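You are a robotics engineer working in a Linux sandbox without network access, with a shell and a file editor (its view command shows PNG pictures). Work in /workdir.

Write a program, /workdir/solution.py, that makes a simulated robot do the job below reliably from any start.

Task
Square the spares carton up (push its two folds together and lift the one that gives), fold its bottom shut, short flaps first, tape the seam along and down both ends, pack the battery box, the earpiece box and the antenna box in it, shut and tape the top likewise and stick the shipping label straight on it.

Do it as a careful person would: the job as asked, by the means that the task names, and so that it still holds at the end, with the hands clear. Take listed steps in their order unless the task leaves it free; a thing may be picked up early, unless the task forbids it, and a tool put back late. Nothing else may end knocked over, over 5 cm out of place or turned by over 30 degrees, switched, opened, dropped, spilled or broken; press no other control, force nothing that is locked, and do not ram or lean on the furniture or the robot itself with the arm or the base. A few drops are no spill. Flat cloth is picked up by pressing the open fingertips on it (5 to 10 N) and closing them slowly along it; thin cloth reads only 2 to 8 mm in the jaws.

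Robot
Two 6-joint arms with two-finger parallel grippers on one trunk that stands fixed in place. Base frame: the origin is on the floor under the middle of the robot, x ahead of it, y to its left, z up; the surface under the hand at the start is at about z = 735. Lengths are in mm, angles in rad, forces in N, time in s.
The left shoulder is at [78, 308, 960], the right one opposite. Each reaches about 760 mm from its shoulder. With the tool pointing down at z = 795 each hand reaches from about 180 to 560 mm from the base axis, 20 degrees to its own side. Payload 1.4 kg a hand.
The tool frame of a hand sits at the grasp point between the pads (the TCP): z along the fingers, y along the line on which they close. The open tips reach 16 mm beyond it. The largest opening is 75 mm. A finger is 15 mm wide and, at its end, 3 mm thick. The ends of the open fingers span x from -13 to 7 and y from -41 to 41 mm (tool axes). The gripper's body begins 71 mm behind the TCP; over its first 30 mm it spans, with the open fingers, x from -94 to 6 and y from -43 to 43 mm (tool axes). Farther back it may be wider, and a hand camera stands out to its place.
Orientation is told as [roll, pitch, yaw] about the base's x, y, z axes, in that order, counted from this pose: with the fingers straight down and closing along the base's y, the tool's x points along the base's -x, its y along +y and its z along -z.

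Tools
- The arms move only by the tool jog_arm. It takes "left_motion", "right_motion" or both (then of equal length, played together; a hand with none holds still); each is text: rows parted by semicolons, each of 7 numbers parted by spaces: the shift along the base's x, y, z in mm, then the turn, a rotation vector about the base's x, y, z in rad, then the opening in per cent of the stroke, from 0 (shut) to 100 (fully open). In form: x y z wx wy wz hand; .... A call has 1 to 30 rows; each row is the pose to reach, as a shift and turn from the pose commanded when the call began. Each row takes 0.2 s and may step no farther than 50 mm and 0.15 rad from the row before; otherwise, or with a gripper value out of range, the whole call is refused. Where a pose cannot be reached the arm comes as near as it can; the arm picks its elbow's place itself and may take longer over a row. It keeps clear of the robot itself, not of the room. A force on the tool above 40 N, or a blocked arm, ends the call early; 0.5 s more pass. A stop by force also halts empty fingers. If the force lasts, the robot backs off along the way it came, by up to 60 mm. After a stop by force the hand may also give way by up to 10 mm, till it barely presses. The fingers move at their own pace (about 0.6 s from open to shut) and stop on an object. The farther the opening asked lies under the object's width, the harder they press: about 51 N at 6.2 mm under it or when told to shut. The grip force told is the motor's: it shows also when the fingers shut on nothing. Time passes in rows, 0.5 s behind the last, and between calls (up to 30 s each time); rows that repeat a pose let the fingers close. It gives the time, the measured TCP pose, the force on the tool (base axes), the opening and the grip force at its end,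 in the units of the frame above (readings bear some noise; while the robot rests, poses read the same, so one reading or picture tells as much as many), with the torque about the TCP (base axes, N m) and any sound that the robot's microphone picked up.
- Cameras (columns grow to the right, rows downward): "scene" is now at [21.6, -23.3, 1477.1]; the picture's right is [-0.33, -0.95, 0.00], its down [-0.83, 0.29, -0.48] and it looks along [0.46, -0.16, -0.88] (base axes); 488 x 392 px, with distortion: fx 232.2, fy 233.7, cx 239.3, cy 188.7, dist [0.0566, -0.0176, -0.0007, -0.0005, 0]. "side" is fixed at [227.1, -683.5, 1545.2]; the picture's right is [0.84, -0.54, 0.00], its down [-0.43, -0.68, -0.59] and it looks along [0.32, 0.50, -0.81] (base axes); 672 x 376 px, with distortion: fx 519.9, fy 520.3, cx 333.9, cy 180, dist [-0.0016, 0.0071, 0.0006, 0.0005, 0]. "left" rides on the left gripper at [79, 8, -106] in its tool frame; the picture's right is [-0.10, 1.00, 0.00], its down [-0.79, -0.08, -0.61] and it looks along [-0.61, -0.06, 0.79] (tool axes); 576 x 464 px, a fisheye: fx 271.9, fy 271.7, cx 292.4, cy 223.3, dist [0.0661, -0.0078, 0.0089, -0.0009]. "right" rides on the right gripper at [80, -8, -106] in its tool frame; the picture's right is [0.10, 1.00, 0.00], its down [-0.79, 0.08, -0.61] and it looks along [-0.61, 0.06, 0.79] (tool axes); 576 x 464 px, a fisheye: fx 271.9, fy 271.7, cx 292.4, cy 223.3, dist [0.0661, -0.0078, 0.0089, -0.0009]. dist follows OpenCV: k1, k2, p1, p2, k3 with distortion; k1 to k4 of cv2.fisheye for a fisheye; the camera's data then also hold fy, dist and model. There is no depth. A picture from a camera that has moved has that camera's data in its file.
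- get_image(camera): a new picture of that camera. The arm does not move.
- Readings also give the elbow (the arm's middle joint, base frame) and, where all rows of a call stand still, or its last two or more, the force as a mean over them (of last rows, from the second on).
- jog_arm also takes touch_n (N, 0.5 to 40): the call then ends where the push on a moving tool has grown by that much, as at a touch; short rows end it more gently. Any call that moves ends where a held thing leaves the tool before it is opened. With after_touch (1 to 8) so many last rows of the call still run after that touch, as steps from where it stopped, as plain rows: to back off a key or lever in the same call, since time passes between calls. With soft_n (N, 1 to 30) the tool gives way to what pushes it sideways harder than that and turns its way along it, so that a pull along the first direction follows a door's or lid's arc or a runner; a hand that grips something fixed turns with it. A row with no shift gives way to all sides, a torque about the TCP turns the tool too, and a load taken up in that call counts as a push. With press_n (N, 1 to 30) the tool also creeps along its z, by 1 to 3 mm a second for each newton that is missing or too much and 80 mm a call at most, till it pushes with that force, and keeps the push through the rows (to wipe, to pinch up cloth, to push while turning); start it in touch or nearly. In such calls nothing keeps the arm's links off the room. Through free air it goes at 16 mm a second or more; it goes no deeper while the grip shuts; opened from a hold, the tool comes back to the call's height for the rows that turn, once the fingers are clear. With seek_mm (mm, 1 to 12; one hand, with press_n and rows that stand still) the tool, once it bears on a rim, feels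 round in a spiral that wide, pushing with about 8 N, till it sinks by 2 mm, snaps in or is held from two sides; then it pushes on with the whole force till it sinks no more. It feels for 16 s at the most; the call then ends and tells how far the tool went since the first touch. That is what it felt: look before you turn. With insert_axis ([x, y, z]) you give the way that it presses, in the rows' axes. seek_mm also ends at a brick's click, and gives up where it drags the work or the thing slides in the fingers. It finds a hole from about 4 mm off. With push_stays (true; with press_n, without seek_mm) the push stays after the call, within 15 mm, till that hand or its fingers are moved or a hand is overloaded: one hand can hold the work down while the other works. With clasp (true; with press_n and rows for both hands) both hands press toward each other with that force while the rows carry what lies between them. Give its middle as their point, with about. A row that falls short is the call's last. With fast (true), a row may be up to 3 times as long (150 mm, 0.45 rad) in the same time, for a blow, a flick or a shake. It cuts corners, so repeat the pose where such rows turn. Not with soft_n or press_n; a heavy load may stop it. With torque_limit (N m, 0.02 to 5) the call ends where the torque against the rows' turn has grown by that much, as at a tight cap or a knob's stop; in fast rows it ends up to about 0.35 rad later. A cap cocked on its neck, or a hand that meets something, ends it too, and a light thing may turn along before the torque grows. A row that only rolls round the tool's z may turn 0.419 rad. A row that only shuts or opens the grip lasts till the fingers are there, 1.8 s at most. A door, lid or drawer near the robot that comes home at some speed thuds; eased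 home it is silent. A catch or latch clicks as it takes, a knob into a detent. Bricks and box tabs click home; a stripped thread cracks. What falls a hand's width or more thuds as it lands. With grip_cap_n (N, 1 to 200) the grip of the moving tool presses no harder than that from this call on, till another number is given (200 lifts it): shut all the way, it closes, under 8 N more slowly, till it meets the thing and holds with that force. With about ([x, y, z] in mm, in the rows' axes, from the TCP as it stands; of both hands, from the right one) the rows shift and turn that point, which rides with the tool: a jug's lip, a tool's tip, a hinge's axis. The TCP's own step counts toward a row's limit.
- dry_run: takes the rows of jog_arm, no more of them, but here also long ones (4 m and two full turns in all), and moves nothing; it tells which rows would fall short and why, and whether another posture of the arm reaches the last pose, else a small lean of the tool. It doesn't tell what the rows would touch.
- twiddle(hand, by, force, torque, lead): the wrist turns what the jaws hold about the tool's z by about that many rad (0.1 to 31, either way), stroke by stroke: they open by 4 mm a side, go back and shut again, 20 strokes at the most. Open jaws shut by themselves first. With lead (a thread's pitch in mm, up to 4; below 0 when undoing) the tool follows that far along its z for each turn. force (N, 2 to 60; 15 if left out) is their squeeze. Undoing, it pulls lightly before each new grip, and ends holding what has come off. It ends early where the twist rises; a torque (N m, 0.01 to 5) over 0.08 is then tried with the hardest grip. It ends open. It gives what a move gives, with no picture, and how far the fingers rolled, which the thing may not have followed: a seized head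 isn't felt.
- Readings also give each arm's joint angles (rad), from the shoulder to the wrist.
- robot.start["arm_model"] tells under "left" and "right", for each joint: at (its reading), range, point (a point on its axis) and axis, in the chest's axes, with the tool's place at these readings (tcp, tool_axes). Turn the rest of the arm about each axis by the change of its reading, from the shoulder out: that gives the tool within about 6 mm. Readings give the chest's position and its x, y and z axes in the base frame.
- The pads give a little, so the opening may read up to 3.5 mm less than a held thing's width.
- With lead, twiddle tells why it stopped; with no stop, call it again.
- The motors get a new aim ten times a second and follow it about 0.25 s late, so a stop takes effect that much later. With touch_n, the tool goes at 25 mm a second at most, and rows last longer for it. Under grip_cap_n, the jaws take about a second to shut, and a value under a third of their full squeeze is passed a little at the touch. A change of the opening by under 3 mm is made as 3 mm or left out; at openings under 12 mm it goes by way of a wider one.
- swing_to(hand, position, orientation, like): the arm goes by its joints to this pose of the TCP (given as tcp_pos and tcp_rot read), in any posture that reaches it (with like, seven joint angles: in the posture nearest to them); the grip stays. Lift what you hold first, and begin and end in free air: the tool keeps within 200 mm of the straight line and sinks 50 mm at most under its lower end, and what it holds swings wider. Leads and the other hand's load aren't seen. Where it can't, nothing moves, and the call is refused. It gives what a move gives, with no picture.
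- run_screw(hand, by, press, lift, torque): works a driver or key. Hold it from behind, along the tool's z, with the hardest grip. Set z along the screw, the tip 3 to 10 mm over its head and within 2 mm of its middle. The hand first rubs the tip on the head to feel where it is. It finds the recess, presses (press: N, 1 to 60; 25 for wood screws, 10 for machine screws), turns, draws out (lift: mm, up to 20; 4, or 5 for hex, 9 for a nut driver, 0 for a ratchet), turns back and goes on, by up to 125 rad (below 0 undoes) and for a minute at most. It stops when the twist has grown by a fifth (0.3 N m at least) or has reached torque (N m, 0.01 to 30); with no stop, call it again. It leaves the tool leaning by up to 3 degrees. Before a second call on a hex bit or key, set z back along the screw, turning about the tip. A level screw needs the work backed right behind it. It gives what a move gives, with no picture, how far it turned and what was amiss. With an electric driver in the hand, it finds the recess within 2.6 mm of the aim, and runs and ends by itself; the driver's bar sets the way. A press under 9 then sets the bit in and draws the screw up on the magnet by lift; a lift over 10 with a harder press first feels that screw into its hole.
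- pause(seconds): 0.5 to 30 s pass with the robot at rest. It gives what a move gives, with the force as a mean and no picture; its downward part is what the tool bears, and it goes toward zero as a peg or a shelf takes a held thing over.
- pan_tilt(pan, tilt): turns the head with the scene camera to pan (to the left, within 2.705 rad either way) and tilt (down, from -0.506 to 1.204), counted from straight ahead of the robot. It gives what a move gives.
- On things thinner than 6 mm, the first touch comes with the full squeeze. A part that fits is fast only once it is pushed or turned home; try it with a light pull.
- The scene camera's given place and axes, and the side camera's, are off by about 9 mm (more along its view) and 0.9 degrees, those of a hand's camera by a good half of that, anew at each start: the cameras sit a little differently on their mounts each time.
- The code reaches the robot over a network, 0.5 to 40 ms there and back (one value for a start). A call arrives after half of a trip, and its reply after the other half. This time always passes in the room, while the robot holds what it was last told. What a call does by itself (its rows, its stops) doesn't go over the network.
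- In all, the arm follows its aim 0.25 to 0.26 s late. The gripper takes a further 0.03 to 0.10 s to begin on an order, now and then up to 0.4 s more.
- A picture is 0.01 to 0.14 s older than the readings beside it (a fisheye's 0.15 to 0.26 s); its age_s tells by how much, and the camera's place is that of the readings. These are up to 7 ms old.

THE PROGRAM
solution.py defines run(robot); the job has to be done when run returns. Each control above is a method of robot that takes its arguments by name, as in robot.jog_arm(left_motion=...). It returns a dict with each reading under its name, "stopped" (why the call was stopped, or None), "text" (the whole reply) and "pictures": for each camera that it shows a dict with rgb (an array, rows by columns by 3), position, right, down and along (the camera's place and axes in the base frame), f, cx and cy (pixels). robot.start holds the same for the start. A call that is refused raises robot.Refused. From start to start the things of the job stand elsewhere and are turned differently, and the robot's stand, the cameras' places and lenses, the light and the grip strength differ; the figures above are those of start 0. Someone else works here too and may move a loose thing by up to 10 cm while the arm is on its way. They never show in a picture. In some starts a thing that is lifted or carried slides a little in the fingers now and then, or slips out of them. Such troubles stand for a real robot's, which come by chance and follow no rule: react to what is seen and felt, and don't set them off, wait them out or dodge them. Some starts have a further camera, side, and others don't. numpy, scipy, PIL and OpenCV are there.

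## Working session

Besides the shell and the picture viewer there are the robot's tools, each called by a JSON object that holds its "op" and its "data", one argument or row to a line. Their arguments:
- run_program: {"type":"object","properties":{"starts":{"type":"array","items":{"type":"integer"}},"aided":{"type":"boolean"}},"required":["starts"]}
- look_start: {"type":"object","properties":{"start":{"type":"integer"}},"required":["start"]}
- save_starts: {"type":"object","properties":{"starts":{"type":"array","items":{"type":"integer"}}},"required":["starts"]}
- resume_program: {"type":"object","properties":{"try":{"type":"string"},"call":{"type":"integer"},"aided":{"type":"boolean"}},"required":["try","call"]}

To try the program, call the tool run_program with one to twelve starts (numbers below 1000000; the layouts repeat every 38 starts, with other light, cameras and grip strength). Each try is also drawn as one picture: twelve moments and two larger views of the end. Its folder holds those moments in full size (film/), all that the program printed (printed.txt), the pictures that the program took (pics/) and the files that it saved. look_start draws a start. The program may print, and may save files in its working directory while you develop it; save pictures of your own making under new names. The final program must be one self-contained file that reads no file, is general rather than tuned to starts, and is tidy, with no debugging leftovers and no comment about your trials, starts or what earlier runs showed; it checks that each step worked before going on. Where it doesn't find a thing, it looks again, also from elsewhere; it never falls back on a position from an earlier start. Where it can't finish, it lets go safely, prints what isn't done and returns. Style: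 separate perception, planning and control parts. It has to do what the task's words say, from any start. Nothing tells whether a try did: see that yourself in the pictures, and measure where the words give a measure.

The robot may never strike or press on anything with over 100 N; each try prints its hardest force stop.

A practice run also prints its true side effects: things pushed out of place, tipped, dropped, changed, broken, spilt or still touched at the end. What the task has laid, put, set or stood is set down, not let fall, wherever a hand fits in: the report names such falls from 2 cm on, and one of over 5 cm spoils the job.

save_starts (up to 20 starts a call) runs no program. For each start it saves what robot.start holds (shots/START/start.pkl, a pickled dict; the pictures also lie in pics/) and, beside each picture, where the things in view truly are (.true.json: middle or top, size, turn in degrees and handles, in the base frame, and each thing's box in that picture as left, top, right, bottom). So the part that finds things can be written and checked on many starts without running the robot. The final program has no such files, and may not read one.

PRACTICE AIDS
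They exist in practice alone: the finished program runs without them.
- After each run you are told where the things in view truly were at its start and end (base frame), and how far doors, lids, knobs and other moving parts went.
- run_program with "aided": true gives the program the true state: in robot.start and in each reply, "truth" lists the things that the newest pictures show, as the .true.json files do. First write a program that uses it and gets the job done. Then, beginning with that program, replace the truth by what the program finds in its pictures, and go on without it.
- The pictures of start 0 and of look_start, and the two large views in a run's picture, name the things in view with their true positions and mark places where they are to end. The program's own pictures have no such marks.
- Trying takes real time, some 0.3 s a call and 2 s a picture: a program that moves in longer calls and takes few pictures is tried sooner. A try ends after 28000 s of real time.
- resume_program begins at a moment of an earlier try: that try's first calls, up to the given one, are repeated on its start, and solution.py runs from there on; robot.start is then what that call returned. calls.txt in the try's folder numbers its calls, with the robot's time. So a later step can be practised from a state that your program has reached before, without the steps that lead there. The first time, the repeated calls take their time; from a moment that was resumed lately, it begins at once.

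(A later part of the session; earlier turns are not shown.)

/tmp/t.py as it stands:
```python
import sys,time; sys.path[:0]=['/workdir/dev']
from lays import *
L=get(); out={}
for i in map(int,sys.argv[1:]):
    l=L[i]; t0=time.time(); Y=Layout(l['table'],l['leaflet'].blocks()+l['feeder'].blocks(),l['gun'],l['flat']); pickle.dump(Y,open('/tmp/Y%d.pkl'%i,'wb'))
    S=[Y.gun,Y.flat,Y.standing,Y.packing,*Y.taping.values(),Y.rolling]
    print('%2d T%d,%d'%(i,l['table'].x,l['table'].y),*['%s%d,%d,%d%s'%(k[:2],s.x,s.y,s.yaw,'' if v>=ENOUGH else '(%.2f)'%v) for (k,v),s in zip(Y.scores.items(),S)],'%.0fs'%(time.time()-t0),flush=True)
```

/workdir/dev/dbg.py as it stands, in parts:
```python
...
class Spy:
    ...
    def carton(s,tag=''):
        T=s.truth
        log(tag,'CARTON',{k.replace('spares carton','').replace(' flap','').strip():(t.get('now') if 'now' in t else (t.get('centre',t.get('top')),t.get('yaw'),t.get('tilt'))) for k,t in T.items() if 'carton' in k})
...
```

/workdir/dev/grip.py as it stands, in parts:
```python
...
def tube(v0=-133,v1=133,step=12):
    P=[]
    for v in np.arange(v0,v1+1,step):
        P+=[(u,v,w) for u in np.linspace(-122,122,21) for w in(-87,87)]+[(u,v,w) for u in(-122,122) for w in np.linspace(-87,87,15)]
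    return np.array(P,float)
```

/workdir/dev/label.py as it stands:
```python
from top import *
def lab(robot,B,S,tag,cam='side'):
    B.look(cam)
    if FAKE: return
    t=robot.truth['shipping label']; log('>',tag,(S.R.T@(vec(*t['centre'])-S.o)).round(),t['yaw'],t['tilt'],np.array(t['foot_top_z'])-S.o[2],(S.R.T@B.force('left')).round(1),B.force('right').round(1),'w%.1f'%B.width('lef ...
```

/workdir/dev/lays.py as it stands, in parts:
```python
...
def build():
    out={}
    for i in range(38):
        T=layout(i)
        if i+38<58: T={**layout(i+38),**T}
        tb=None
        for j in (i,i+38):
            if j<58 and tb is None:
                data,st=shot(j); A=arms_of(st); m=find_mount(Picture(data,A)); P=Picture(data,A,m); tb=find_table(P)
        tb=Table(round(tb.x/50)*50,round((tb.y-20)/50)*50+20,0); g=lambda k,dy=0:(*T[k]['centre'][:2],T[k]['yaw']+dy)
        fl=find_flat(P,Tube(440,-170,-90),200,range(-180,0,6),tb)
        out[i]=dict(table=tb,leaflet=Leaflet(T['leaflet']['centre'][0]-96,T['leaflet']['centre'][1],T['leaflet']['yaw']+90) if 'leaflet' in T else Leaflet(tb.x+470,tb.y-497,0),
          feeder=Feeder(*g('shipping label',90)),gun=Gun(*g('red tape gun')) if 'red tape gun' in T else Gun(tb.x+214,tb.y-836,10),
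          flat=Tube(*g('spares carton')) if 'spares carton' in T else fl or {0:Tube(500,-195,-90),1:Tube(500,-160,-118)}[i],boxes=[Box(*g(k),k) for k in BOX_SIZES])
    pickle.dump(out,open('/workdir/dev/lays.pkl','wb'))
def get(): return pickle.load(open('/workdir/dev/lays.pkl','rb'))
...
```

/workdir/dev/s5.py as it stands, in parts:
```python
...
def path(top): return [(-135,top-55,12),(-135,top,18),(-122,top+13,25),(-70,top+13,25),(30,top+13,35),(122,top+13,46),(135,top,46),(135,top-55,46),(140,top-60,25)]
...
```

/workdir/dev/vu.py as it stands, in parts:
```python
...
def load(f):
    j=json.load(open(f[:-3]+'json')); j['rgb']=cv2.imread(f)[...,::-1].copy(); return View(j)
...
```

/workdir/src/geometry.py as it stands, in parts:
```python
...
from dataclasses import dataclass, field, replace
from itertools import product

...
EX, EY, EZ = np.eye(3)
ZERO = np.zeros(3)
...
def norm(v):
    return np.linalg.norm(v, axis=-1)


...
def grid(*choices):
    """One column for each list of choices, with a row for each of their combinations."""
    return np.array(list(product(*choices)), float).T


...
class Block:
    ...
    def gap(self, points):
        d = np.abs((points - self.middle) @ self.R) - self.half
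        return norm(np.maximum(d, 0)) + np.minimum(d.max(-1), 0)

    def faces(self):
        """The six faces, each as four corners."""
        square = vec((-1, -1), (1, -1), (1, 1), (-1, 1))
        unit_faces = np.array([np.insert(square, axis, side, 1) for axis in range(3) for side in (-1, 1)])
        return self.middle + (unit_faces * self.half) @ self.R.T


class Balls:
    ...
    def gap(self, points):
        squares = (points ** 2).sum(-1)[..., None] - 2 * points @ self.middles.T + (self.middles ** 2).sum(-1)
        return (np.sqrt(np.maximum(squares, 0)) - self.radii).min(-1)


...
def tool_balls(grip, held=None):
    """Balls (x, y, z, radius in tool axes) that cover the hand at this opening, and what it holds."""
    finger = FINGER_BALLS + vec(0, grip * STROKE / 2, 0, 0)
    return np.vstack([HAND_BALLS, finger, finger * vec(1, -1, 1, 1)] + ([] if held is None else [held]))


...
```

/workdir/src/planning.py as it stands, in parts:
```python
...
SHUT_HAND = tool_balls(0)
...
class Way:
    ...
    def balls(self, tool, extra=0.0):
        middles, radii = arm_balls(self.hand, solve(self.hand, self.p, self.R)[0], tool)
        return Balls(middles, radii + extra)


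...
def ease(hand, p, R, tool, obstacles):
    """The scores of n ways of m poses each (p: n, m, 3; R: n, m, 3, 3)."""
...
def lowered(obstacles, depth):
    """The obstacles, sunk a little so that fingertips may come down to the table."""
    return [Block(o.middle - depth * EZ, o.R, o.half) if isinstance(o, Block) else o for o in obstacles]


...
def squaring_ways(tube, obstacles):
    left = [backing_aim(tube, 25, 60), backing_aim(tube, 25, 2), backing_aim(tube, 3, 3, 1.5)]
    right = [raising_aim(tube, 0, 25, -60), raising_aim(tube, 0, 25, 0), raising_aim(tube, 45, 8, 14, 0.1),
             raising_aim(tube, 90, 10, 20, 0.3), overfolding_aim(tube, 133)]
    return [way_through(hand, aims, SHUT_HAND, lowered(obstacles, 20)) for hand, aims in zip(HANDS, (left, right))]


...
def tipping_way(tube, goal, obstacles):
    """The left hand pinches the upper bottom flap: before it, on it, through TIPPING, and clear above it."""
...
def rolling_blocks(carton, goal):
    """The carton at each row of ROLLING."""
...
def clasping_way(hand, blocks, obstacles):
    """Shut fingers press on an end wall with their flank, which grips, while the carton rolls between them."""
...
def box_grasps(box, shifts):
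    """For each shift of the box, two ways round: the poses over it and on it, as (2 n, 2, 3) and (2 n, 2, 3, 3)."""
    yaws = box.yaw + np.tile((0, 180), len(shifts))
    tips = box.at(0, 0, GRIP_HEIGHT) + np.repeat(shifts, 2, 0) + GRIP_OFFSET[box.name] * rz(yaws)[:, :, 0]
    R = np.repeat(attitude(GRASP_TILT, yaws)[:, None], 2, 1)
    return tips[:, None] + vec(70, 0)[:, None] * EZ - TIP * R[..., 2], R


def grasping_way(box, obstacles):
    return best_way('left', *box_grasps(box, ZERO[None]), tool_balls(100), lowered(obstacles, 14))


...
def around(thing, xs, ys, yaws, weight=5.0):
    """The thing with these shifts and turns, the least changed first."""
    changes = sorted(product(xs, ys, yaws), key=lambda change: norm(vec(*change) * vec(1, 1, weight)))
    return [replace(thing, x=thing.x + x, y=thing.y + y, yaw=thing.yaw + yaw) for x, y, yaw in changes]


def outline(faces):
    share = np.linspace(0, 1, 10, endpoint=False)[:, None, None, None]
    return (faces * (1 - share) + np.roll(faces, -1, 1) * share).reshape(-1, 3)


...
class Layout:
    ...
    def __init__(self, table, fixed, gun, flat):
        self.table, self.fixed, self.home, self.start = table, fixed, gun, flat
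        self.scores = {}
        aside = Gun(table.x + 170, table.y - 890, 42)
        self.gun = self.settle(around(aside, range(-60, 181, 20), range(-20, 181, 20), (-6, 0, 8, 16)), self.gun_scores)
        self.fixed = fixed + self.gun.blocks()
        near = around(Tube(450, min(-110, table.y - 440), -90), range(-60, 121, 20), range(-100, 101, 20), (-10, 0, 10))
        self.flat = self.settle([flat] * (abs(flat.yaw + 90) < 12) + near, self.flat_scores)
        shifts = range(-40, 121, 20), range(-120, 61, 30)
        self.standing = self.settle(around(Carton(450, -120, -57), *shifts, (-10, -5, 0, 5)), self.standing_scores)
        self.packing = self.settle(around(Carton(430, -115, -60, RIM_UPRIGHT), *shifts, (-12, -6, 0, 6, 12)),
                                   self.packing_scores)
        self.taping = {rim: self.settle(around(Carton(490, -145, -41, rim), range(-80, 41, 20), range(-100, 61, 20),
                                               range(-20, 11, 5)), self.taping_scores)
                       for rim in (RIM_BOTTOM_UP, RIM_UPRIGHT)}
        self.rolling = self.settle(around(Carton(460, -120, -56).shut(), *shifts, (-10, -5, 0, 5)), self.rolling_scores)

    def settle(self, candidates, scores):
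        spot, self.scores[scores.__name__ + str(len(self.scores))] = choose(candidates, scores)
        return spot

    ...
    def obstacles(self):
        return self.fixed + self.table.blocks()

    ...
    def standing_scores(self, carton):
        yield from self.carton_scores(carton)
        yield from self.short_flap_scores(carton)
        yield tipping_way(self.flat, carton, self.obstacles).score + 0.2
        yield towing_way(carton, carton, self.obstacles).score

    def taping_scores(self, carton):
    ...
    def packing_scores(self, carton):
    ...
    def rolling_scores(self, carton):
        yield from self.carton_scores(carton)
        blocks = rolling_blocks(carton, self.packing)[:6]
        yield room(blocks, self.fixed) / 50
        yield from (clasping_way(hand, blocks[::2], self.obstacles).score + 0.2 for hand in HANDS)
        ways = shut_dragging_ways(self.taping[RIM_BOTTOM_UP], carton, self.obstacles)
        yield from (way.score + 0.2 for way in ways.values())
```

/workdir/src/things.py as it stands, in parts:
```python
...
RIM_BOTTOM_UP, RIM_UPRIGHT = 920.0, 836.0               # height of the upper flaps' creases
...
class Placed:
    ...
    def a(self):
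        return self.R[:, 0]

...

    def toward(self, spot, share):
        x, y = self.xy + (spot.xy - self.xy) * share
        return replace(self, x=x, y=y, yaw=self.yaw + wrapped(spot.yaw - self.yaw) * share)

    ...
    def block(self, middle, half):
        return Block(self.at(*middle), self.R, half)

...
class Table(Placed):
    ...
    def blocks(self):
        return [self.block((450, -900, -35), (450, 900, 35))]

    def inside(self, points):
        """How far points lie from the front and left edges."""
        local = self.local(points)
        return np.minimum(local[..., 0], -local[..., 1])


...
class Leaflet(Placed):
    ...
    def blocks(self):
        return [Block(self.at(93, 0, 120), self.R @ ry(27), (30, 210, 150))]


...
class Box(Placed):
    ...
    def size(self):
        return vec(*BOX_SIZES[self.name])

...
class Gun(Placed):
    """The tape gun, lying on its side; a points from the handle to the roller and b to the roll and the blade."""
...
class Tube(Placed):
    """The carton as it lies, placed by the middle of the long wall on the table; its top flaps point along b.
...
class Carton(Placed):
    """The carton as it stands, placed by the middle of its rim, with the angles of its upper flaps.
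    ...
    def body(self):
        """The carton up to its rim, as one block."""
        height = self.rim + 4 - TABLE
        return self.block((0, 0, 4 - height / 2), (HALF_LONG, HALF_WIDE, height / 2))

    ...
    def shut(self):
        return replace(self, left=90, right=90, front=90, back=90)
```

```bash
cd /workdir && python3 - <<'E'
s=open('src/planning.py').read()
s+='''
    def keep_out(self):
        """The room that the carton and the hands take up low over the table, all through the job."""
        spots = [self.standing, self.taping[RIM_BOTTOM_UP], self.rolling, self.packing, self.taping[RIM_UPRIGHT]]
        cartons = [a.toward(b, share) for a, b in zip(spots, spots[1:]) for share in (0, 0.5, 1)]
        tubes = [self.start.toward(self.flat, share) for share in np.linspace(0.2, 1, 5)]
        rolling = rolling_blocks(self.rolling, self.packing)
        ways = squaring_ways(self.flat, self.obstacles)[0], clasping_way('left', rolling[::2], self.obstacles)
        return ([carton.body() for carton in cartons] + [tube.blocks()[0] for tube in tubes] + rolling[::2]
                + [self.flat.block((-60, 0, 20), (100, Tube.HALF_DEEP, 20))] + [way.balls(SHUT_HAND, -8) for way in ways])


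def box_gaps(box, shifts, obstacles):
    """The least gap between the box and the obstacles, for each shift of the box."""
    rim = outline(box.faces()[5:], 5)
    points = np.r_[rim, rim - box.size[2] * EZ] + shifts[..., None, :]
    return np.min([obstacle.gap(points).min(-1) for obstacle in obstacles], 0)


def parking_places(box, keep_out, obstacles, table):
    """The best shifts of a box, with their costs: out of the way, on the table, within reach and not far."""
    shifts = grid(range(-360, 301, 15), range(-120, 301, 15), [0]).T
    shifts = shifts[(table.inside(box.origin + shifts) > 30) | ~shifts.any(-1)]
    grasp = ease('left', *box_grasps(box, shifts), tool_balls(100), lowered(obstacles, 14)).reshape(-1, 2).max(-1)
    passing = box_gaps(box, shifts[:, None] * np.linspace(0.15, 1, 6)[:, None], obstacles).min(-1)
    lacks = (np.maximum(25 - box_gaps(box, shifts, keep_out), 0) + 100 * np.maximum(0.35 - grasp, 0)
             + np.maximum(8 - passing, 0) * shifts.any(-1))
    costs = norm(shifts) + 100 * shifts.any(-1) + 20 * lacks
    best = np.argsort(costs)[:90]
    return shifts[best], costs[best]


def parking_moves(boxes, keep_out, obstacles, table):
    """The boxes that have to be dragged aside, each with its goal, in an order that keeps them off one another."""
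    shifts, costs = zip(*(parking_places(box, keep_out, obstacles, table) for box in boxes))
    shares = np.linspace(0.15, 1, 6)[:, None]

    def spread(values, *axes):
        return np.expand_dims(values.T if axes[0] > axes[-1] else values, tuple(set(range(len(boxes))) - set(axes)))

    def hindrance(i, j):
        """For box i moving before box j."""
        first = box_gaps(boxes[i], shifts[i][:, None] * shares, boxes[j].blocks()).min(-1)
        second = box_gaps(boxes[j], shifts[j][:, None] * shares - shifts[i][:, None, None], boxes[i].blocks())
        lacks = np.maximum(8 - first, 0)[:, None] + np.maximum(8 - second.min(-1), 0) + np.maximum(28 - second[..., -1], 0)
        return spread(20 * lacks, i, j)

    numbers = range(len(boxes))
    hindrances = {pair: hindrance(*pair) for pair in permutations(numbers, 2)}
    alone = sum(spread(costs[i], i) for i in numbers)
    totals = {order: alone + sum(hindrances[pair] for pair in combinations(order, 2)) for order in permutations(numbers)}
    order = min(totals, key=lambda order: totals[order].min())
    picks = np.unravel_index(totals[order].argmin(), alone.shape)
    return [(boxes[i], boxes[i].shifted(shifts[i][picks[i]])) for i in order if shifts[i][picks[i]].any()]
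'''
s=s.replace('''def outline(faces):
    share = np.linspace(0, 1, 10, endpoint=False)[:, None, None, None]''','''def outline(faces, count=10):
    share = np.linspace(0, 1, count, endpoint=False)[:, None, None, None]''')
open('src/planning.py','w').write(s)
s=open('src/things.py').read()
s=s.replace('''    def toward(self, spot, share):''','''    def shifted(self, shift):
        return replace(self, x=self.x + shift[0], y=self.y + shift[1])

    def toward(self, spot, share):''')
open('src/things.py','w').write(s)
s=open('src/geometry.py').read()
s=s.replace('from itertools import product','from itertools import combinations, permutations, product')
open('src/geometry.py','w').write(s)
E
cat > /tmp/t4.py <<'E'
import sys,time; sys.path[:0]=['/workdir/dev']
from lays import *
L=get(); ims=[]
def px(p): return np.round(np.stack([(400-p[...,1])*.4,(900-p[...,0])*.4],-1)).astype(np.int32)
def poly(im,t,c,w=1):
    for f in t.faces(): cv2.polylines(im,[px(f)],True,c,w)
for i in map(int,sys.argv[1:]):
    l=L[i]; Y=pickle.load(open('/tmp/Y%d.pkl'%i,'rb')); t0=time.time(); K=Y.keep_out()
    M=parking_moves(l['boxes'],K,Y.obstacles[:-1]+l['flat'].blocks(),l['table']); dt=time.time()-t0
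    im=np.full((300,330,3),255,np.uint8); yy,xx=np.mgrid[:300,:330]; P=np.stack([900-yy/.4,400-xx/.4,0*xx+760],-1)
    im[np.min([k.gap(P) for k in K],0)<0]=(225,225,225)
    poly(im,l['table'],(0,0,0)); poly(im,l['feeder'],(0,0,0)); poly(im,l['leaflet'],(0,0,0)); poly(im,l['flat'],(0,120,200)); poly(im,Y.flat,(0,200,255))
    for b in l['boxes']: poly(im,b,(255,0,0))
    for b,g in M: poly(im,g,(0,160,0)); cv2.arrowedLine(im,tuple(px(b.origin).tolist()),tuple(px(g.origin).tolist()),(0,0,255))
    F={b.name:b for b in l['boxes']}; F.update({g.name:g for _,g in M})
    cv2.putText(im,'%d %.0fs gap %d gr %.2f'%(i,dt,min(box_gaps(b,ZERO,K) for b in F.values()),min(grasping_way(b,Y.obstacles+[k for o in F.values() if o is not b for k in o.blocks()]).score for b in F.values())),(3,14),0,.5,(0,0,0)); ims.append(im)
while len(ims)%5: ims.append(ims[0]*0)
cv2.imwrite('v/park%s.png'%sys.argv[1],np.vstack([np.hstack(ims[k:k+5]) for k in range(0,len(ims),5)]))
E
export OMP_NUM_THREADS=1 OPENBLAS_NUM_THREADS=1; (python3 /tmp/t4.py $(seq 0 18) &  python3 /tmp/t4.py $(seq 19 37); wait)
```

```text
(no output)
```

View /workdir/v/park0.png

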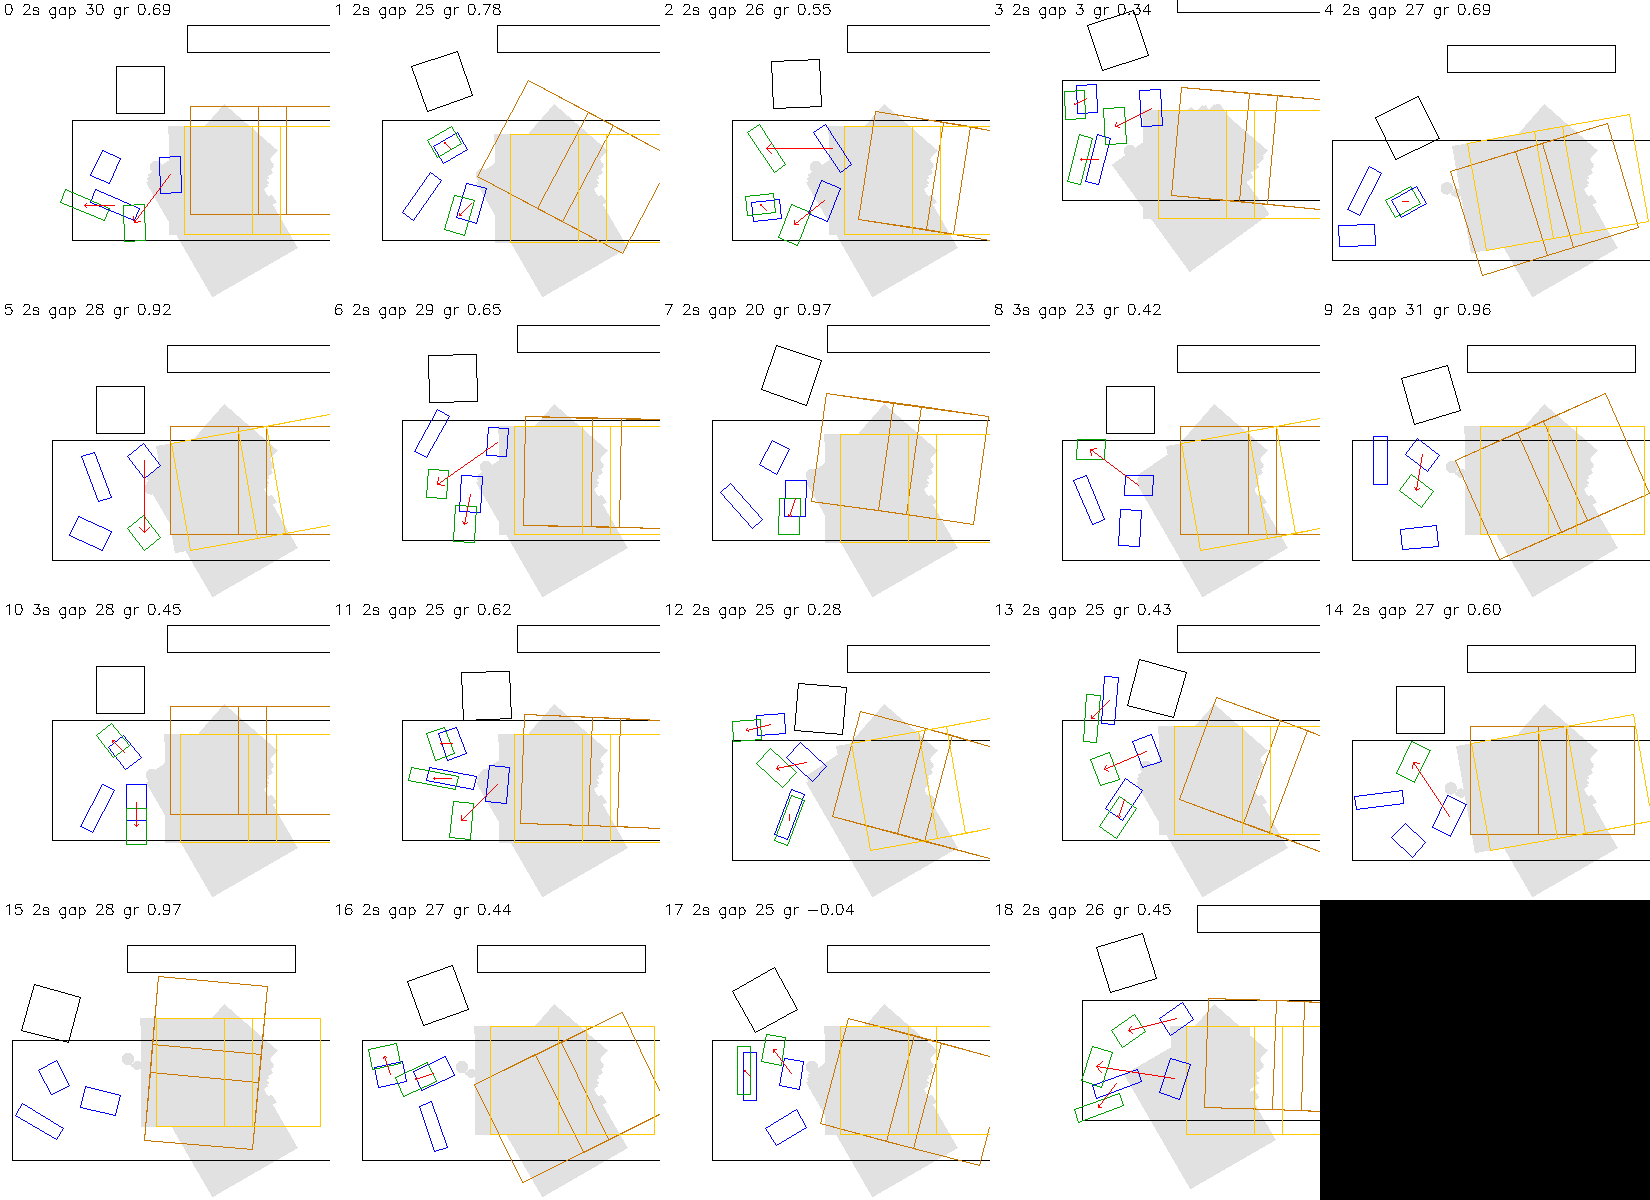

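```bash
cd /workdir && cat > /tmp/t2.py <<'E'
import sys,time; sys.path[:0]=['/workdir/dev']
from lays import *
Y=pickle.load(open('/tmp/Y2.pkl','rb'))
r=lambda g:np.round(list(g),2).tolist()
np.set_printoptions(precision=2)
for dy in(0,-30,-60,-90,-120):
  for dx in (0,-30):
    d=vec(dx,dy,0); print(dx,dy,'st',r(Y.standing_scores(Y.standing.shifted(d)))[2:],'pa',r(Y.packing_scores(Y.packing.shifted(d)))[3:],'ta',r(Y.taping_scores(Y.taping[920].shifted(d)))[3:],r(Y.taping_scores(Y.taping[836].shifted(d)))[3:],'ro',r(Y.rolling_scores(Y.rolling.shifted(d)))[3:])
E
python3 /tmp/t2.py
```

```text
0 0 st [1.0, 1.04, 0.93, 1.65] pa [0.53, 1.42, 1.07, 2.9, 1.24, 1.18] ta [1.36, 1.75, 1.35, 1.75, 0.87, 0.87] [1.33, 1.75, 1.38, 1.75, 0.87, 0.87] ro [1.85, 1.76, 1.85, 1.85]
-30 0 st [1.01, 1.04, 0.94, 1.65] pa [1.02, 1.5, 1.06, 3.42, 1.23, 1.16] ta [0.37, 1.75, 1.43, 1.75, 0.87, 0.87] [0.33, 1.75, 1.43, 1.75, 0.88, 0.88] ro [1.85, 1.78, 1.85, 1.85]
0 -30 st [0.95, 1.05, 0.9, 1.65] pa [-0.14, 1.09, 1.07, 3.19, 1.24, 1.15] ta [1.63, 1.75, 1.47, 1.75, 0.85, 0.85] [1.15, 1.75, 1.45, 1.75, 0.87, 0.87] ro [1.85, 1.58, 1.85, 1.85]
-30 -30 st [0.99, 1.06, 0.93, 1.65] pa [0.44, 1.19, 1.07, 3.72, 1.23, 1.15] ta [0.77, 1.75, 1.53, 1.75, 0.87, 0.87] [0.72, 1.75, 1.51, 1.75, 0.87, 0.87] ro [1.85, 1.57, 1.85, 1.85]
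0 -60 st [0.67, 1.07, 0.82, 1.52] pa [-0.71, 1.01, 1.08, 3.49, 1.24, 0.92] ta [1.49, 1.75, 1.45, 1.67, 0.85, 0.85] [0.89, 1.75, 1.54, 1.75, 0.85, 0.85] ro [1.85, 1.41, 1.85, 1.85]
-30 -60 st [0.85, 1.07, 0.91, 1.65] pa [-0.26, 1.01, 1.07, 4.02, 1.24, 0.83] ta [1.41, 1.75, 1.66, 1.75, 0.85, 0.85] [0.75, 1.75, 1.54, 1.75, 0.87, 0.87] ro [1.85, 1.42, 1.85, 1.85]
0 -90 st [0.36, 1.07, 0.7, 1.65] pa [-1.3, 0.97, 1.08, 3.58, 1.24, 0.6] ta [1.31, 1.75, 1.46, 1.75, 0.81, 0.8] [0.66, 1.75, 1.54, 1.75, 0.85, 0.85] ro [1.85, 1.17, 1.85, 1.85]
-30 -90 st [0.52, 1.08, 0.87, 1.62] pa [-0.87, 0.97, 1.08, 3.88, 1.26, 0.69] ta [1.26, 1.75, 1.71, 1.75, 0.83, 0.84] [0.52, 1.75, 1.55, 1.75, 0.85, 0.85] ro [1.74, 1.11, 1.85, 1.85]
0 -120 st [-0.02, 1.07, 0.7, 1.65] pa [-1.9, 0.74, 1.08, 3.06, 1.26, 0.54] ta [1.17, 1.75, 1.32, 1.75, 0.65, 0.56] [0.46, 1.75, 1.48, 1.75, 0.8, 0.8] ro [1.85, 0.78, 1.48, 1.85]
-30 -120 st [0.21, 1.08, 0.7, 1.65] pa [-1.49, 0.75, 1.08, 3.36, 1.26, 0.49] ta [1.13, 1.6, 1.48, 1.75, 0.79, 0.78] [0.31, 1.75, 1.55, 1.75, 0.83, 0.84] ro [1.85, 0.74, 1.85, 1.85]
```

```bash
cd /workdir && python3 - <<'E'
s=open('src/planning.py').read()
a=s.index('    def keep_out(self):'); b=s.index('def box_gaps')
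s=s[:a]+'''    def keep_out(self):
        """The room that the carton and the left fingers take up low over the table, all through the job."""
        spots = [self.standing, self.taping[RIM_BOTTOM_UP], self.rolling, self.packing, self.taping[RIM_UPRIGHT]]
        cartons = [a.toward(b, share).body() for a, b in zip(spots, spots[1:]) for share in (0, 0.5, 1)]
        tubes = [self.start.toward(self.flat, share).blocks()[0] for share in np.linspace(0.2, 1, 5)]
        leaning = [self.flat.block((-50, 0, 20), (100, Tube.HALF_DEEP, 20))]
        fingers = [self.flat.block((-140, 0, 20), (25, 30, 20)), self.packing.block((-135, 45, -80), (20, 40, 20))]
        return cartons + tubes + leaning + fingers + rolling_blocks(self.rolling, self.packing)[::2]


'''+s[b:]
s=s.replace('''    lacks = (np.maximum(25 - box_gaps(box, shifts, keep_out), 0) + 100 * np.maximum(0.35 - grasp, 0)
             + np.maximum(8 - passing, 0) * shifts.any(-1))
    costs = norm(shifts) + 100 * shifts.any(-1) + 20 * lacks
''','''    moved = shifts.any(-1)
    lacks = (np.maximum(14 + 14 * moved - box_gaps(box, shifts, keep_out), 0) + np.maximum(8 - passing, 0) * moved
             + 100 * np.maximum(0.25 + 0.2 * moved - grasp, 0))
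    costs = norm(shifts) + 100 * moved + 20 * lacks
''')
s=s.replace('''        lacks = np.maximum(8 - first, 0)[:, None] + np.maximum(8 - second.min(-1), 0) + np.maximum(28 - second[..., -1], 0)
''','''        wanted = 24 + 10 * (shifts[i].any(-1)[:, None] | shifts[j].any(-1))
        lacks = np.maximum(8 - first, 0)[:, None] + np.maximum(8 - second.min(-1), 0) + np.maximum(wanted - second[..., -1], 0)
''')
s=s.replace('''        near = around(Tube(450, min(-110, table.y - 440), -90)''','''        aside = np.clip(table.y - 300, -75, 0)              # where the boxes have little room, the work moves right
        near = around(Tube(450, min(-110, table.y - 440), -90)''')
s=s.replace('''        aside = Gun(table.x + 170, table.y - 890, 42)
        self.gun = self.settle(around(aside, range''','''        self.gun = self.settle(around(Gun(table.x + 170, table.y - 890, 42), range''')
s=s.replace('Carton(450, -120, -57), *shifts','Carton(450, -120 + 0.7 * aside, -57), *shifts').replace('Carton(490, -145, -41, rim)','Carton(490, -145 + 0.5 * aside, -41, rim)').replace('Carton(460, -120, -56).shut()','Carton(460, -120 + 0.7 * aside, -56).shut()')
s=s.replace('range(-40, 121, 20), range(-120, 61, 30)\n','range(-40, 121, 20), range(-120, 61, 15)\n')
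open('src/planning.py','w').write(s)
s=open('/tmp/t4.py').read()
s=s.replace("; ims.append(im)","""; ims.append(im)
    O=Y.obstacles+[k for o in F.values() for k in o.blocks()]
    cv2.putText(im,'sq %.2f tip %.2f cl %.2f'%(squaring_ways(Y.flat,O)[0].score,tipping_way(Y.flat,Y.standing,O).score,clasping_way('left',rolling_blocks(Y.rolling,Y.packing),O).score),(3,290),0,.5,(0,0,0))""")
open('/tmp/t4.py','w').write(s)
E
export OMP_NUM_THREADS=1 OPENBLAS_NUM_THREADS=1; (python3 /tmp/t.py $(seq 0 2 37) > /tmp/o1 &  python3 /tmp/t.py $(seq 1 2 37) > /tmp/o2; wait); sort -n /tmp/o1 /tmp/o2 | grep '(';  (python3 /tmp/t4.py $(seq 0 18) &  python3 /tmp/t4.py $(seq 19 37); wait)
```

```text
 3 T400,220 gu510,-570,36(0.40) fl490,-140,-90 st490,-157,-57 pa490,-55,-54 ta490,-182,-41 ta490,-182,-41 ro500,-172,-56 6s
 4 T250,370 gu420,-520,42 fl430,-110,-80(0.43) st450,-120,-57 pa430,-115,-60 ta490,-145,-41 ta490,-145,-41 ro460,-120,-56 2s
18 T350,170 gu460,-640,36(-0.12) fl450,-210,-90 st450,-172,-57 pa450,-100,-60 ta490,-182,-41 ta490,-182,-41 ro460,-172,-56 2s
20 T300,270 gu450,-600,42 fl410,-190,-90(0.45) st450,-141,-57 pa430,-115,-60 ta490,-160,-41 ta490,-160,-41 ro460,-141,-56 1s
21 T250,220 gu360,-650,42(0.43) fl430,-220,-90 st450,-172,-57 pa430,-115,-60 ta470,-182,-41 ta470,-182,-41 ro460,-172,-56 2s
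23 T200,320 gu370,-570,42 fl430,-140,-80(0.34) st450,-120,-57 pa430,-115,-60 ta490,-145,-41 ta490,-145,-41 ro460,-120,-56 1s
27 T200,220 gu350,-650,42 fl390,-220,-90(0.31) st430,-157,-57(0.33) pa430,-115,-60 ta490,-182,-41 ta490,-182,-41 ro460,-172,-56 24s
```

View /workdir/v/park0.png

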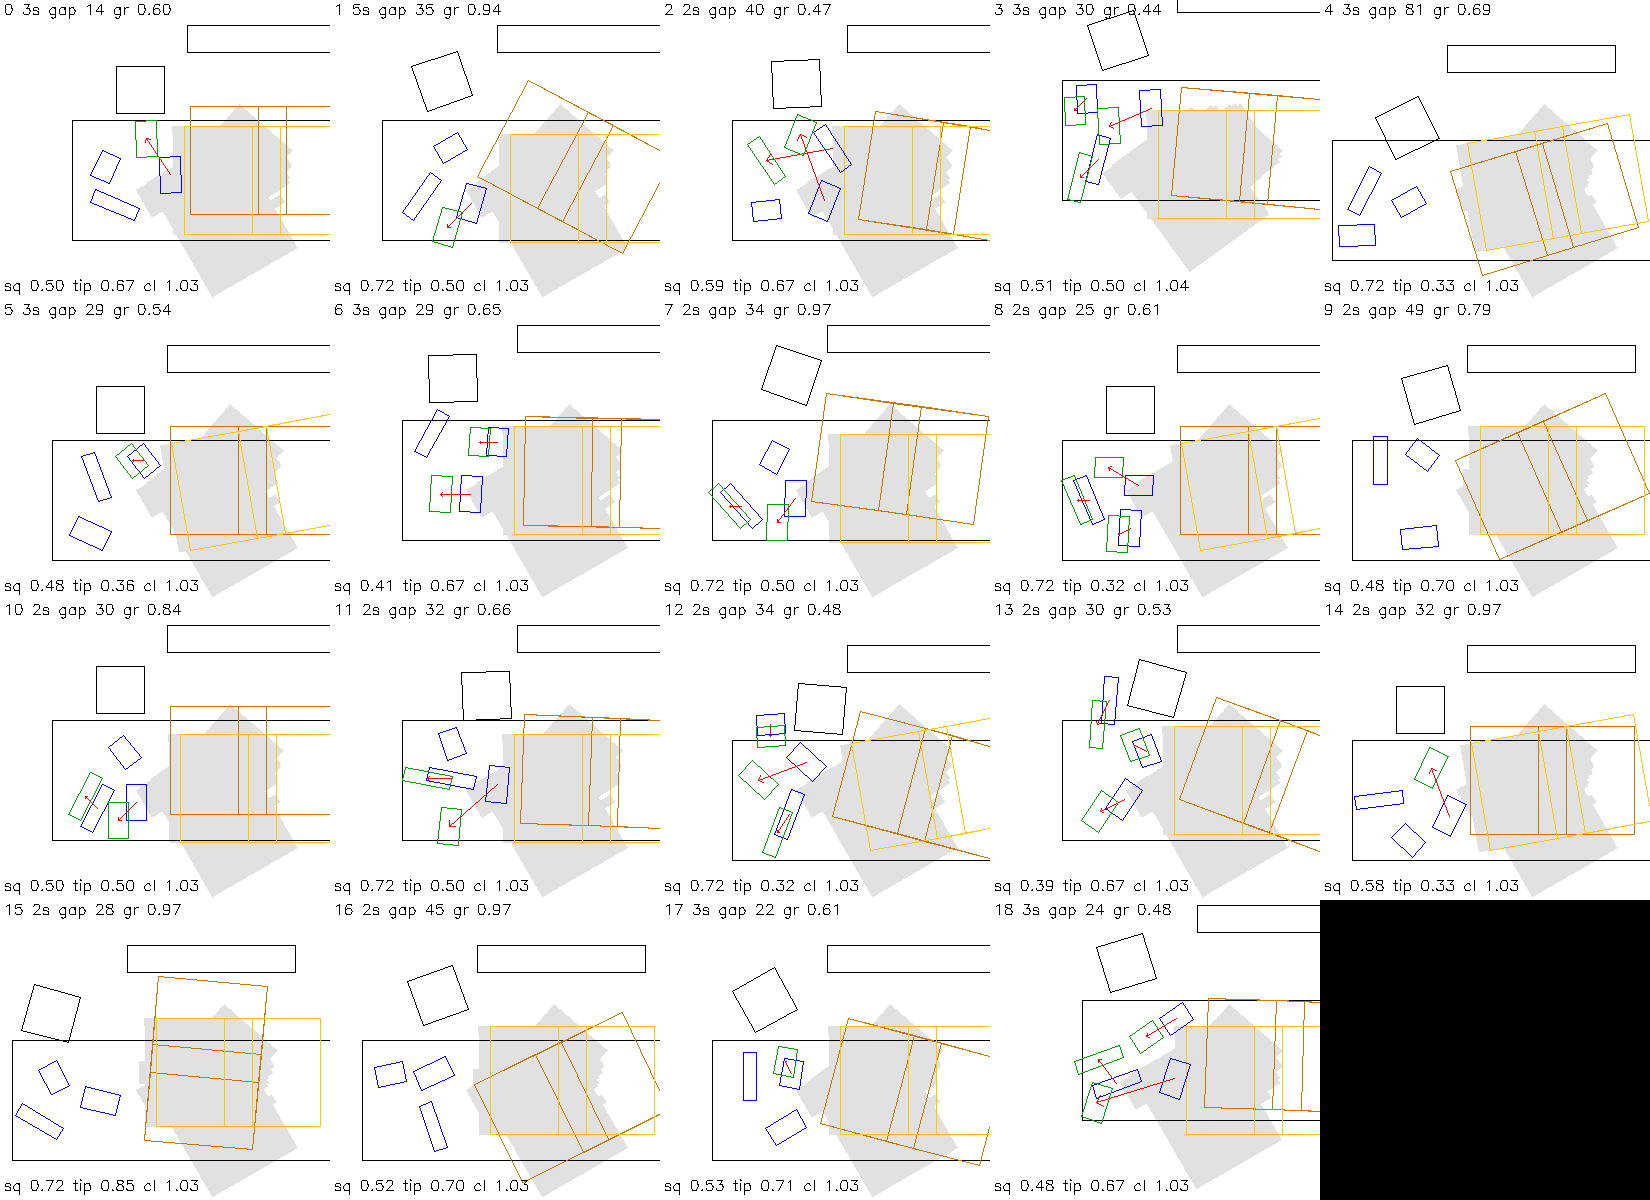

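View /workdir/v/park19.png

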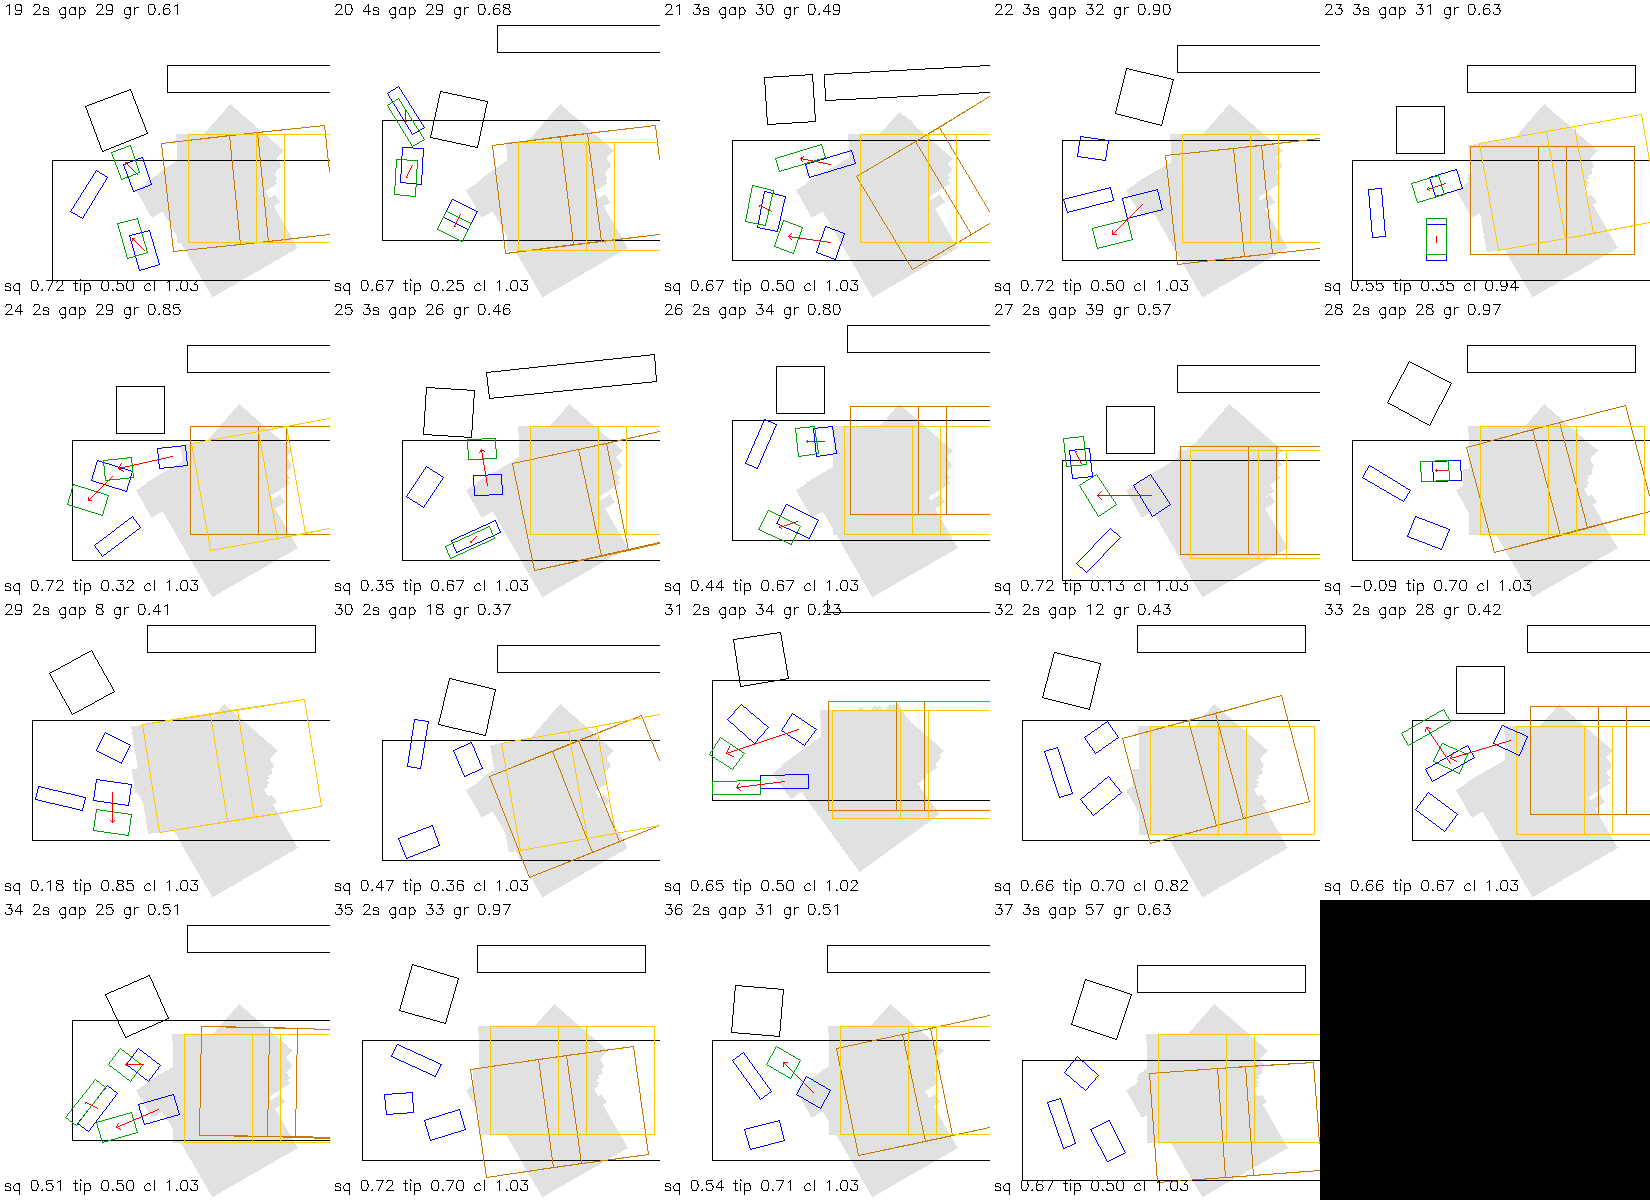

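```bash
cd /workdir && for r in 015 022 035; do echo "== $r"; cat runs/${r}_*/solution.py; done; cat runs/022*/log.txt | cut -c1-200 | tail -42
```

```text
== 015
import sys
sys.path.insert(0,'/workdir/dev')
from dbg import *
from ctl import *
def run(robot):
    robot=Spy(robot); B=Body(robot); restore(B,'014',15); watch(B)
    c=vec(450,-95,735); a=np.radians(-90); u=vec(np.cos(a),np.sin(a),0); v=np.cross(EZ,u)
    tip=lambda p,R,**k: Aim(p-16*R[:,2],R,**k)
    Bh=c+120*u
    R0=B.aim['right'].R
    def at(th,f,low,lean=0):
        t=np.radians(th)
        R=frame(-u*lean+v*(0.05+0.25*min(th,90)/90)-EZ,-v)
        B.go(left=Aim(push=f*u-3*EZ),right=tip(Bh+170*(np.cos(t)*u+np.sin(t)*EZ)+(4+low*0.3)*u-EZ*low,R,push=-f*u),step=10,ramp=3)
        robot.brief(th); log(B.force('left'),B.force('right'))
    for th,f,low,lean in((22,14,8,0),(32,8,10,0),(45,5,14,.1),(60,3,18,.2),(75,2,20,.3),(90,2,20,.3)): at(th,f,low,lean)
    B.look('side');B.look('scene')
    for th in (80,70,60,50,40): at(th,0,20,.3)
    B.look('side');B.look('scene')
== 022
import sys
sys.path.insert(0,'/workdir/dev')
from dbg import *
from ctl import *
def run(robot):
    robot=Spy(robot); B=Body(robot); restore(B,'015',21); watch(B)
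    c=vec(448,-94,735); a=np.radians(-90); u=vec(np.cos(a),np.sin(a),0); v=np.cross(EZ,u)
    tip=lambda p,R,**k: Aim(p-16*R[:,2],R,**k)
    Bh=c+120*u; A=c-120*u
    def way(th,f,down=0,off=0):
        t=np.radians(th); d=np.cos(t)*u+np.sin(t)*EZ; n=np.sin(t)*u-np.cos(t)*EZ
        R=frame(-u*0.35+v*0.3-EZ,-v)
        p=Bh+170*d+10*u-EZ*20 if th<100 else Bh+150*d+4*n
        return tip(p+off*u,R,push=-f*n-down*EZ)
    RL=frame(-EZ+1.5*u,-v)
    B.go(left=tip(A-3*u+EZ*3,RL,push=2*u-3*EZ),turn=0.07); robot.brief('inclined')
    for th in(100,110,118):
        B.go(right=way(th,2),step=10); robot.brief(th); log(B.force('left'),B.force('right'))
    B.look('side')
    B.go(right=way(120,1,3),step=10); robot.brief(120); log(B.force('left'),B.force('right'))
    B.go(left=[Aim(push=NONE),Aim(B.aim['left'].p-u*40+EZ*30),Aim(B.aim['left'].p-u*120+EZ*200)],step=15); robot.brief('left off')
    for th in(130,140,150,160):
        B.go(right=way(th,1,3),step=10); robot.brief(th); log(B.force('right'))
    B.look('side')
    for th in range(150,60,-10):
        B.go(right=way(th,0),step=10); robot.brief(th); log(B.force('right'))
    B.robot.pause(seconds=10.0); robot.brief('later')
    B.look('side');B.look('scene')
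== 035
import sys
sys.path.insert(0,'/workdir/dev')
from job import *
def run(robot):
    robot=Spy(robot); B=Body(robot); restore(B,'022',29); watch(B)
    c=vec(448,-94,735); u=-EY; v=EX; Bh=c+120*u
    def way(th,f,down=0,off=0):
        t=np.radians(th); dd=np.cos(t)*u+np.sin(t)*EZ; n=np.sin(t)*u-np.cos(t)*EZ
        return tip(Bh+150*dd+4*n+off*u,frame(-u*0.35+v*0.3-EZ,-v),push=-f*n-down*EZ)
    B.go(right=way(133,1,3),step=10); robot.pause(seconds=30); B.look('scene'); say(robot,'held')
    B.go(right=[way(th,0) for th in range(130,60,-10)],step=10)
    B.go(right=Aim(B.aim['right'].p+vec(0,-40,40)))
    B.look('scene'); say(robot,'free'); truth_room(B,robot)
    c,R=truth_carton(robot)
    if c[2]<815 or c[0]>0 and abs(c[1]+87)>30: c=vec(449,-87,824); B.room['carton']=[Block(c,rz(d(-90)),(124,133,89))]
    hand,P,Rs=tipping_plan(B,c,d(-90),(465,-120),d(-35))
    B.travel('right',Aim(vec(350,-380,1020),att(30,0,0),0))
    tip_up(robot,B,hand,P,Rs)
    B.look('side')
[ 0.1  1.1 -1.7]
#30 t37   R [ 437 -124  852] F[-5 -6 10] w0.0  
    140 carton [447.0, -92.0, 738.0] -91.0 1 wall 135.0 135.0 bot LRFB [0.3, -0.0, 0.3, 0.0] top [4.1, -0.0, 0.5, 0.0]
[ 1.9  5.3 -8.7]
#31 t38   R [ 437 -122  850] F[ -8 -12  19] w0.0  
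    150 carton [447.0, -91.0, 738.0] -91.0 1 wall 135.0 135.0 bot LRFB [2.1, -0.0, 0.3, 0.0] top [4.6, -0.0, 0.5, 0.0]
[  5.3  10.8 -19.9]
#32 t40   R [ 436 -120  844] F[ -7 -15  31] w0.0  
    160 carton [448.0, -91.0, 738.0] -91.0 1 wall 135.0 135.0 bot LRFB [2.1, -0.0, 0.3, 0.0] top [5.0, -0.0, 0.5, 0.0]
[  8.1  14.9 -30.1]
#33 pic side
#34 t41   R [ 438 -121  851] F[-6 -9 15] w0.0  
    150 carton [448.0, -91.0, 738.0] -91.0 1 wall 135.0 135.0 bot LRFB [2.1, -0.0, 0.3, 0.0] top [5.0, -0.0, 0.5, -2.2]
[  5.4  11.  -16.1]
#35 t42   R [ 438 -123  854] F[ 0 -3  5] w0.0  
    140 carton [448.0, -91.0, 738.0] -91.0 1 wall 135.0 135.0 bot LRFB [1.8, -0.0, 0.3, 0.0] top [5.0, -0.0, 0.5, -2.3]
[ 2.3  5.5 -5.3]
#36 t43   R [ 441 -129  863] F[-2 -1  0] w0.0  
    130 carton [449.0, -89.0, 737.0] -90.0 0 wall 129.9 129.9 bot LRFB [1.6, -0.0, 0.3, 0.0] top [5.0, -0.0, 0.5, -1.3]
[0.1 0.6 0.9]
#37 t44   R [ 442 -149  877] F[0 0 0] w0.0  
    120 carton [449.0, -88.0, 737.0] -90.0 0 wall 120.0 120.0 bot LRFB [1.3, -0.0, 0.3, 0.0] top [5.0, -0.0, 0.5, -1.3]
[-0.3 -0.3  1.6]
#38 t46   R [ 442 -172  888] F[1 0 0] w0.0  
    110 carton [449.0, -88.0, 737.0] -90.0 0 wall 109.3 109.3 bot LRFB [1.3, -0.0, 0.3, 0.0] top [1.3, -0.0, 0.5, -1.3]
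[-0.3 -0.3  1.3]
#39 t47   R [ 443 -196  894] F[ 3  1 -1] w0.0  
    100 carton [449.0, -88.0, 737.0] -90.0 0 wall 99.4 99.4 bot LRFB [1.3, -0.0, 0.3, 0.0] top [1.3, -0.0, 0.5, -1.3]
[-0.5 -0.7  2. ]
#40 t48   R [ 444 -228  897] F[2 0 0] w0.0  
    90 carton [449.0, -88.0, 737.0] -90.0 0 wall 91.3 91.3 bot LRFB [1.3, -0.0, 0.3, 0.0] top [1.3, -0.0, 0.5, -1.3]
[-0.4 -0.5  1.3]
#41 t49   R [ 443 -258  897] F[-2  0 -1] w0.0  
    80 carton [449.0, -88.0, 737.0] -90.0 0 wall 90.9 90.9 bot LRFB [1.3, -0.0, 0.3, 0.0] top [1.3, -0.0, 0.5, -1.2]
[ 0.  -0.1  0.1]
#42 t50   R [ 444 -287  889] F[-2  0 -1] w0.0  
    70 carton [449.0, -88.0, 737.0] -90.0 0 wall 90.9 90.9 bot LRFB [1.3, -0.0, 0.3, 0.0] top [1.3, -0.0, 0.5, -1.2]
[-0.1 -0.1  0.3]
#43 t61 pause {'seconds': 10.0}  
    later carton [449.0, -88.0, 737.0] -90.0 0 wall 90.9 90.9 bot LRFB [1.3, -0.0, 0.3, 0.0] top [1.3, -0.0, 0.5, -1.2]
#44 pic side
#45 pic scene
```

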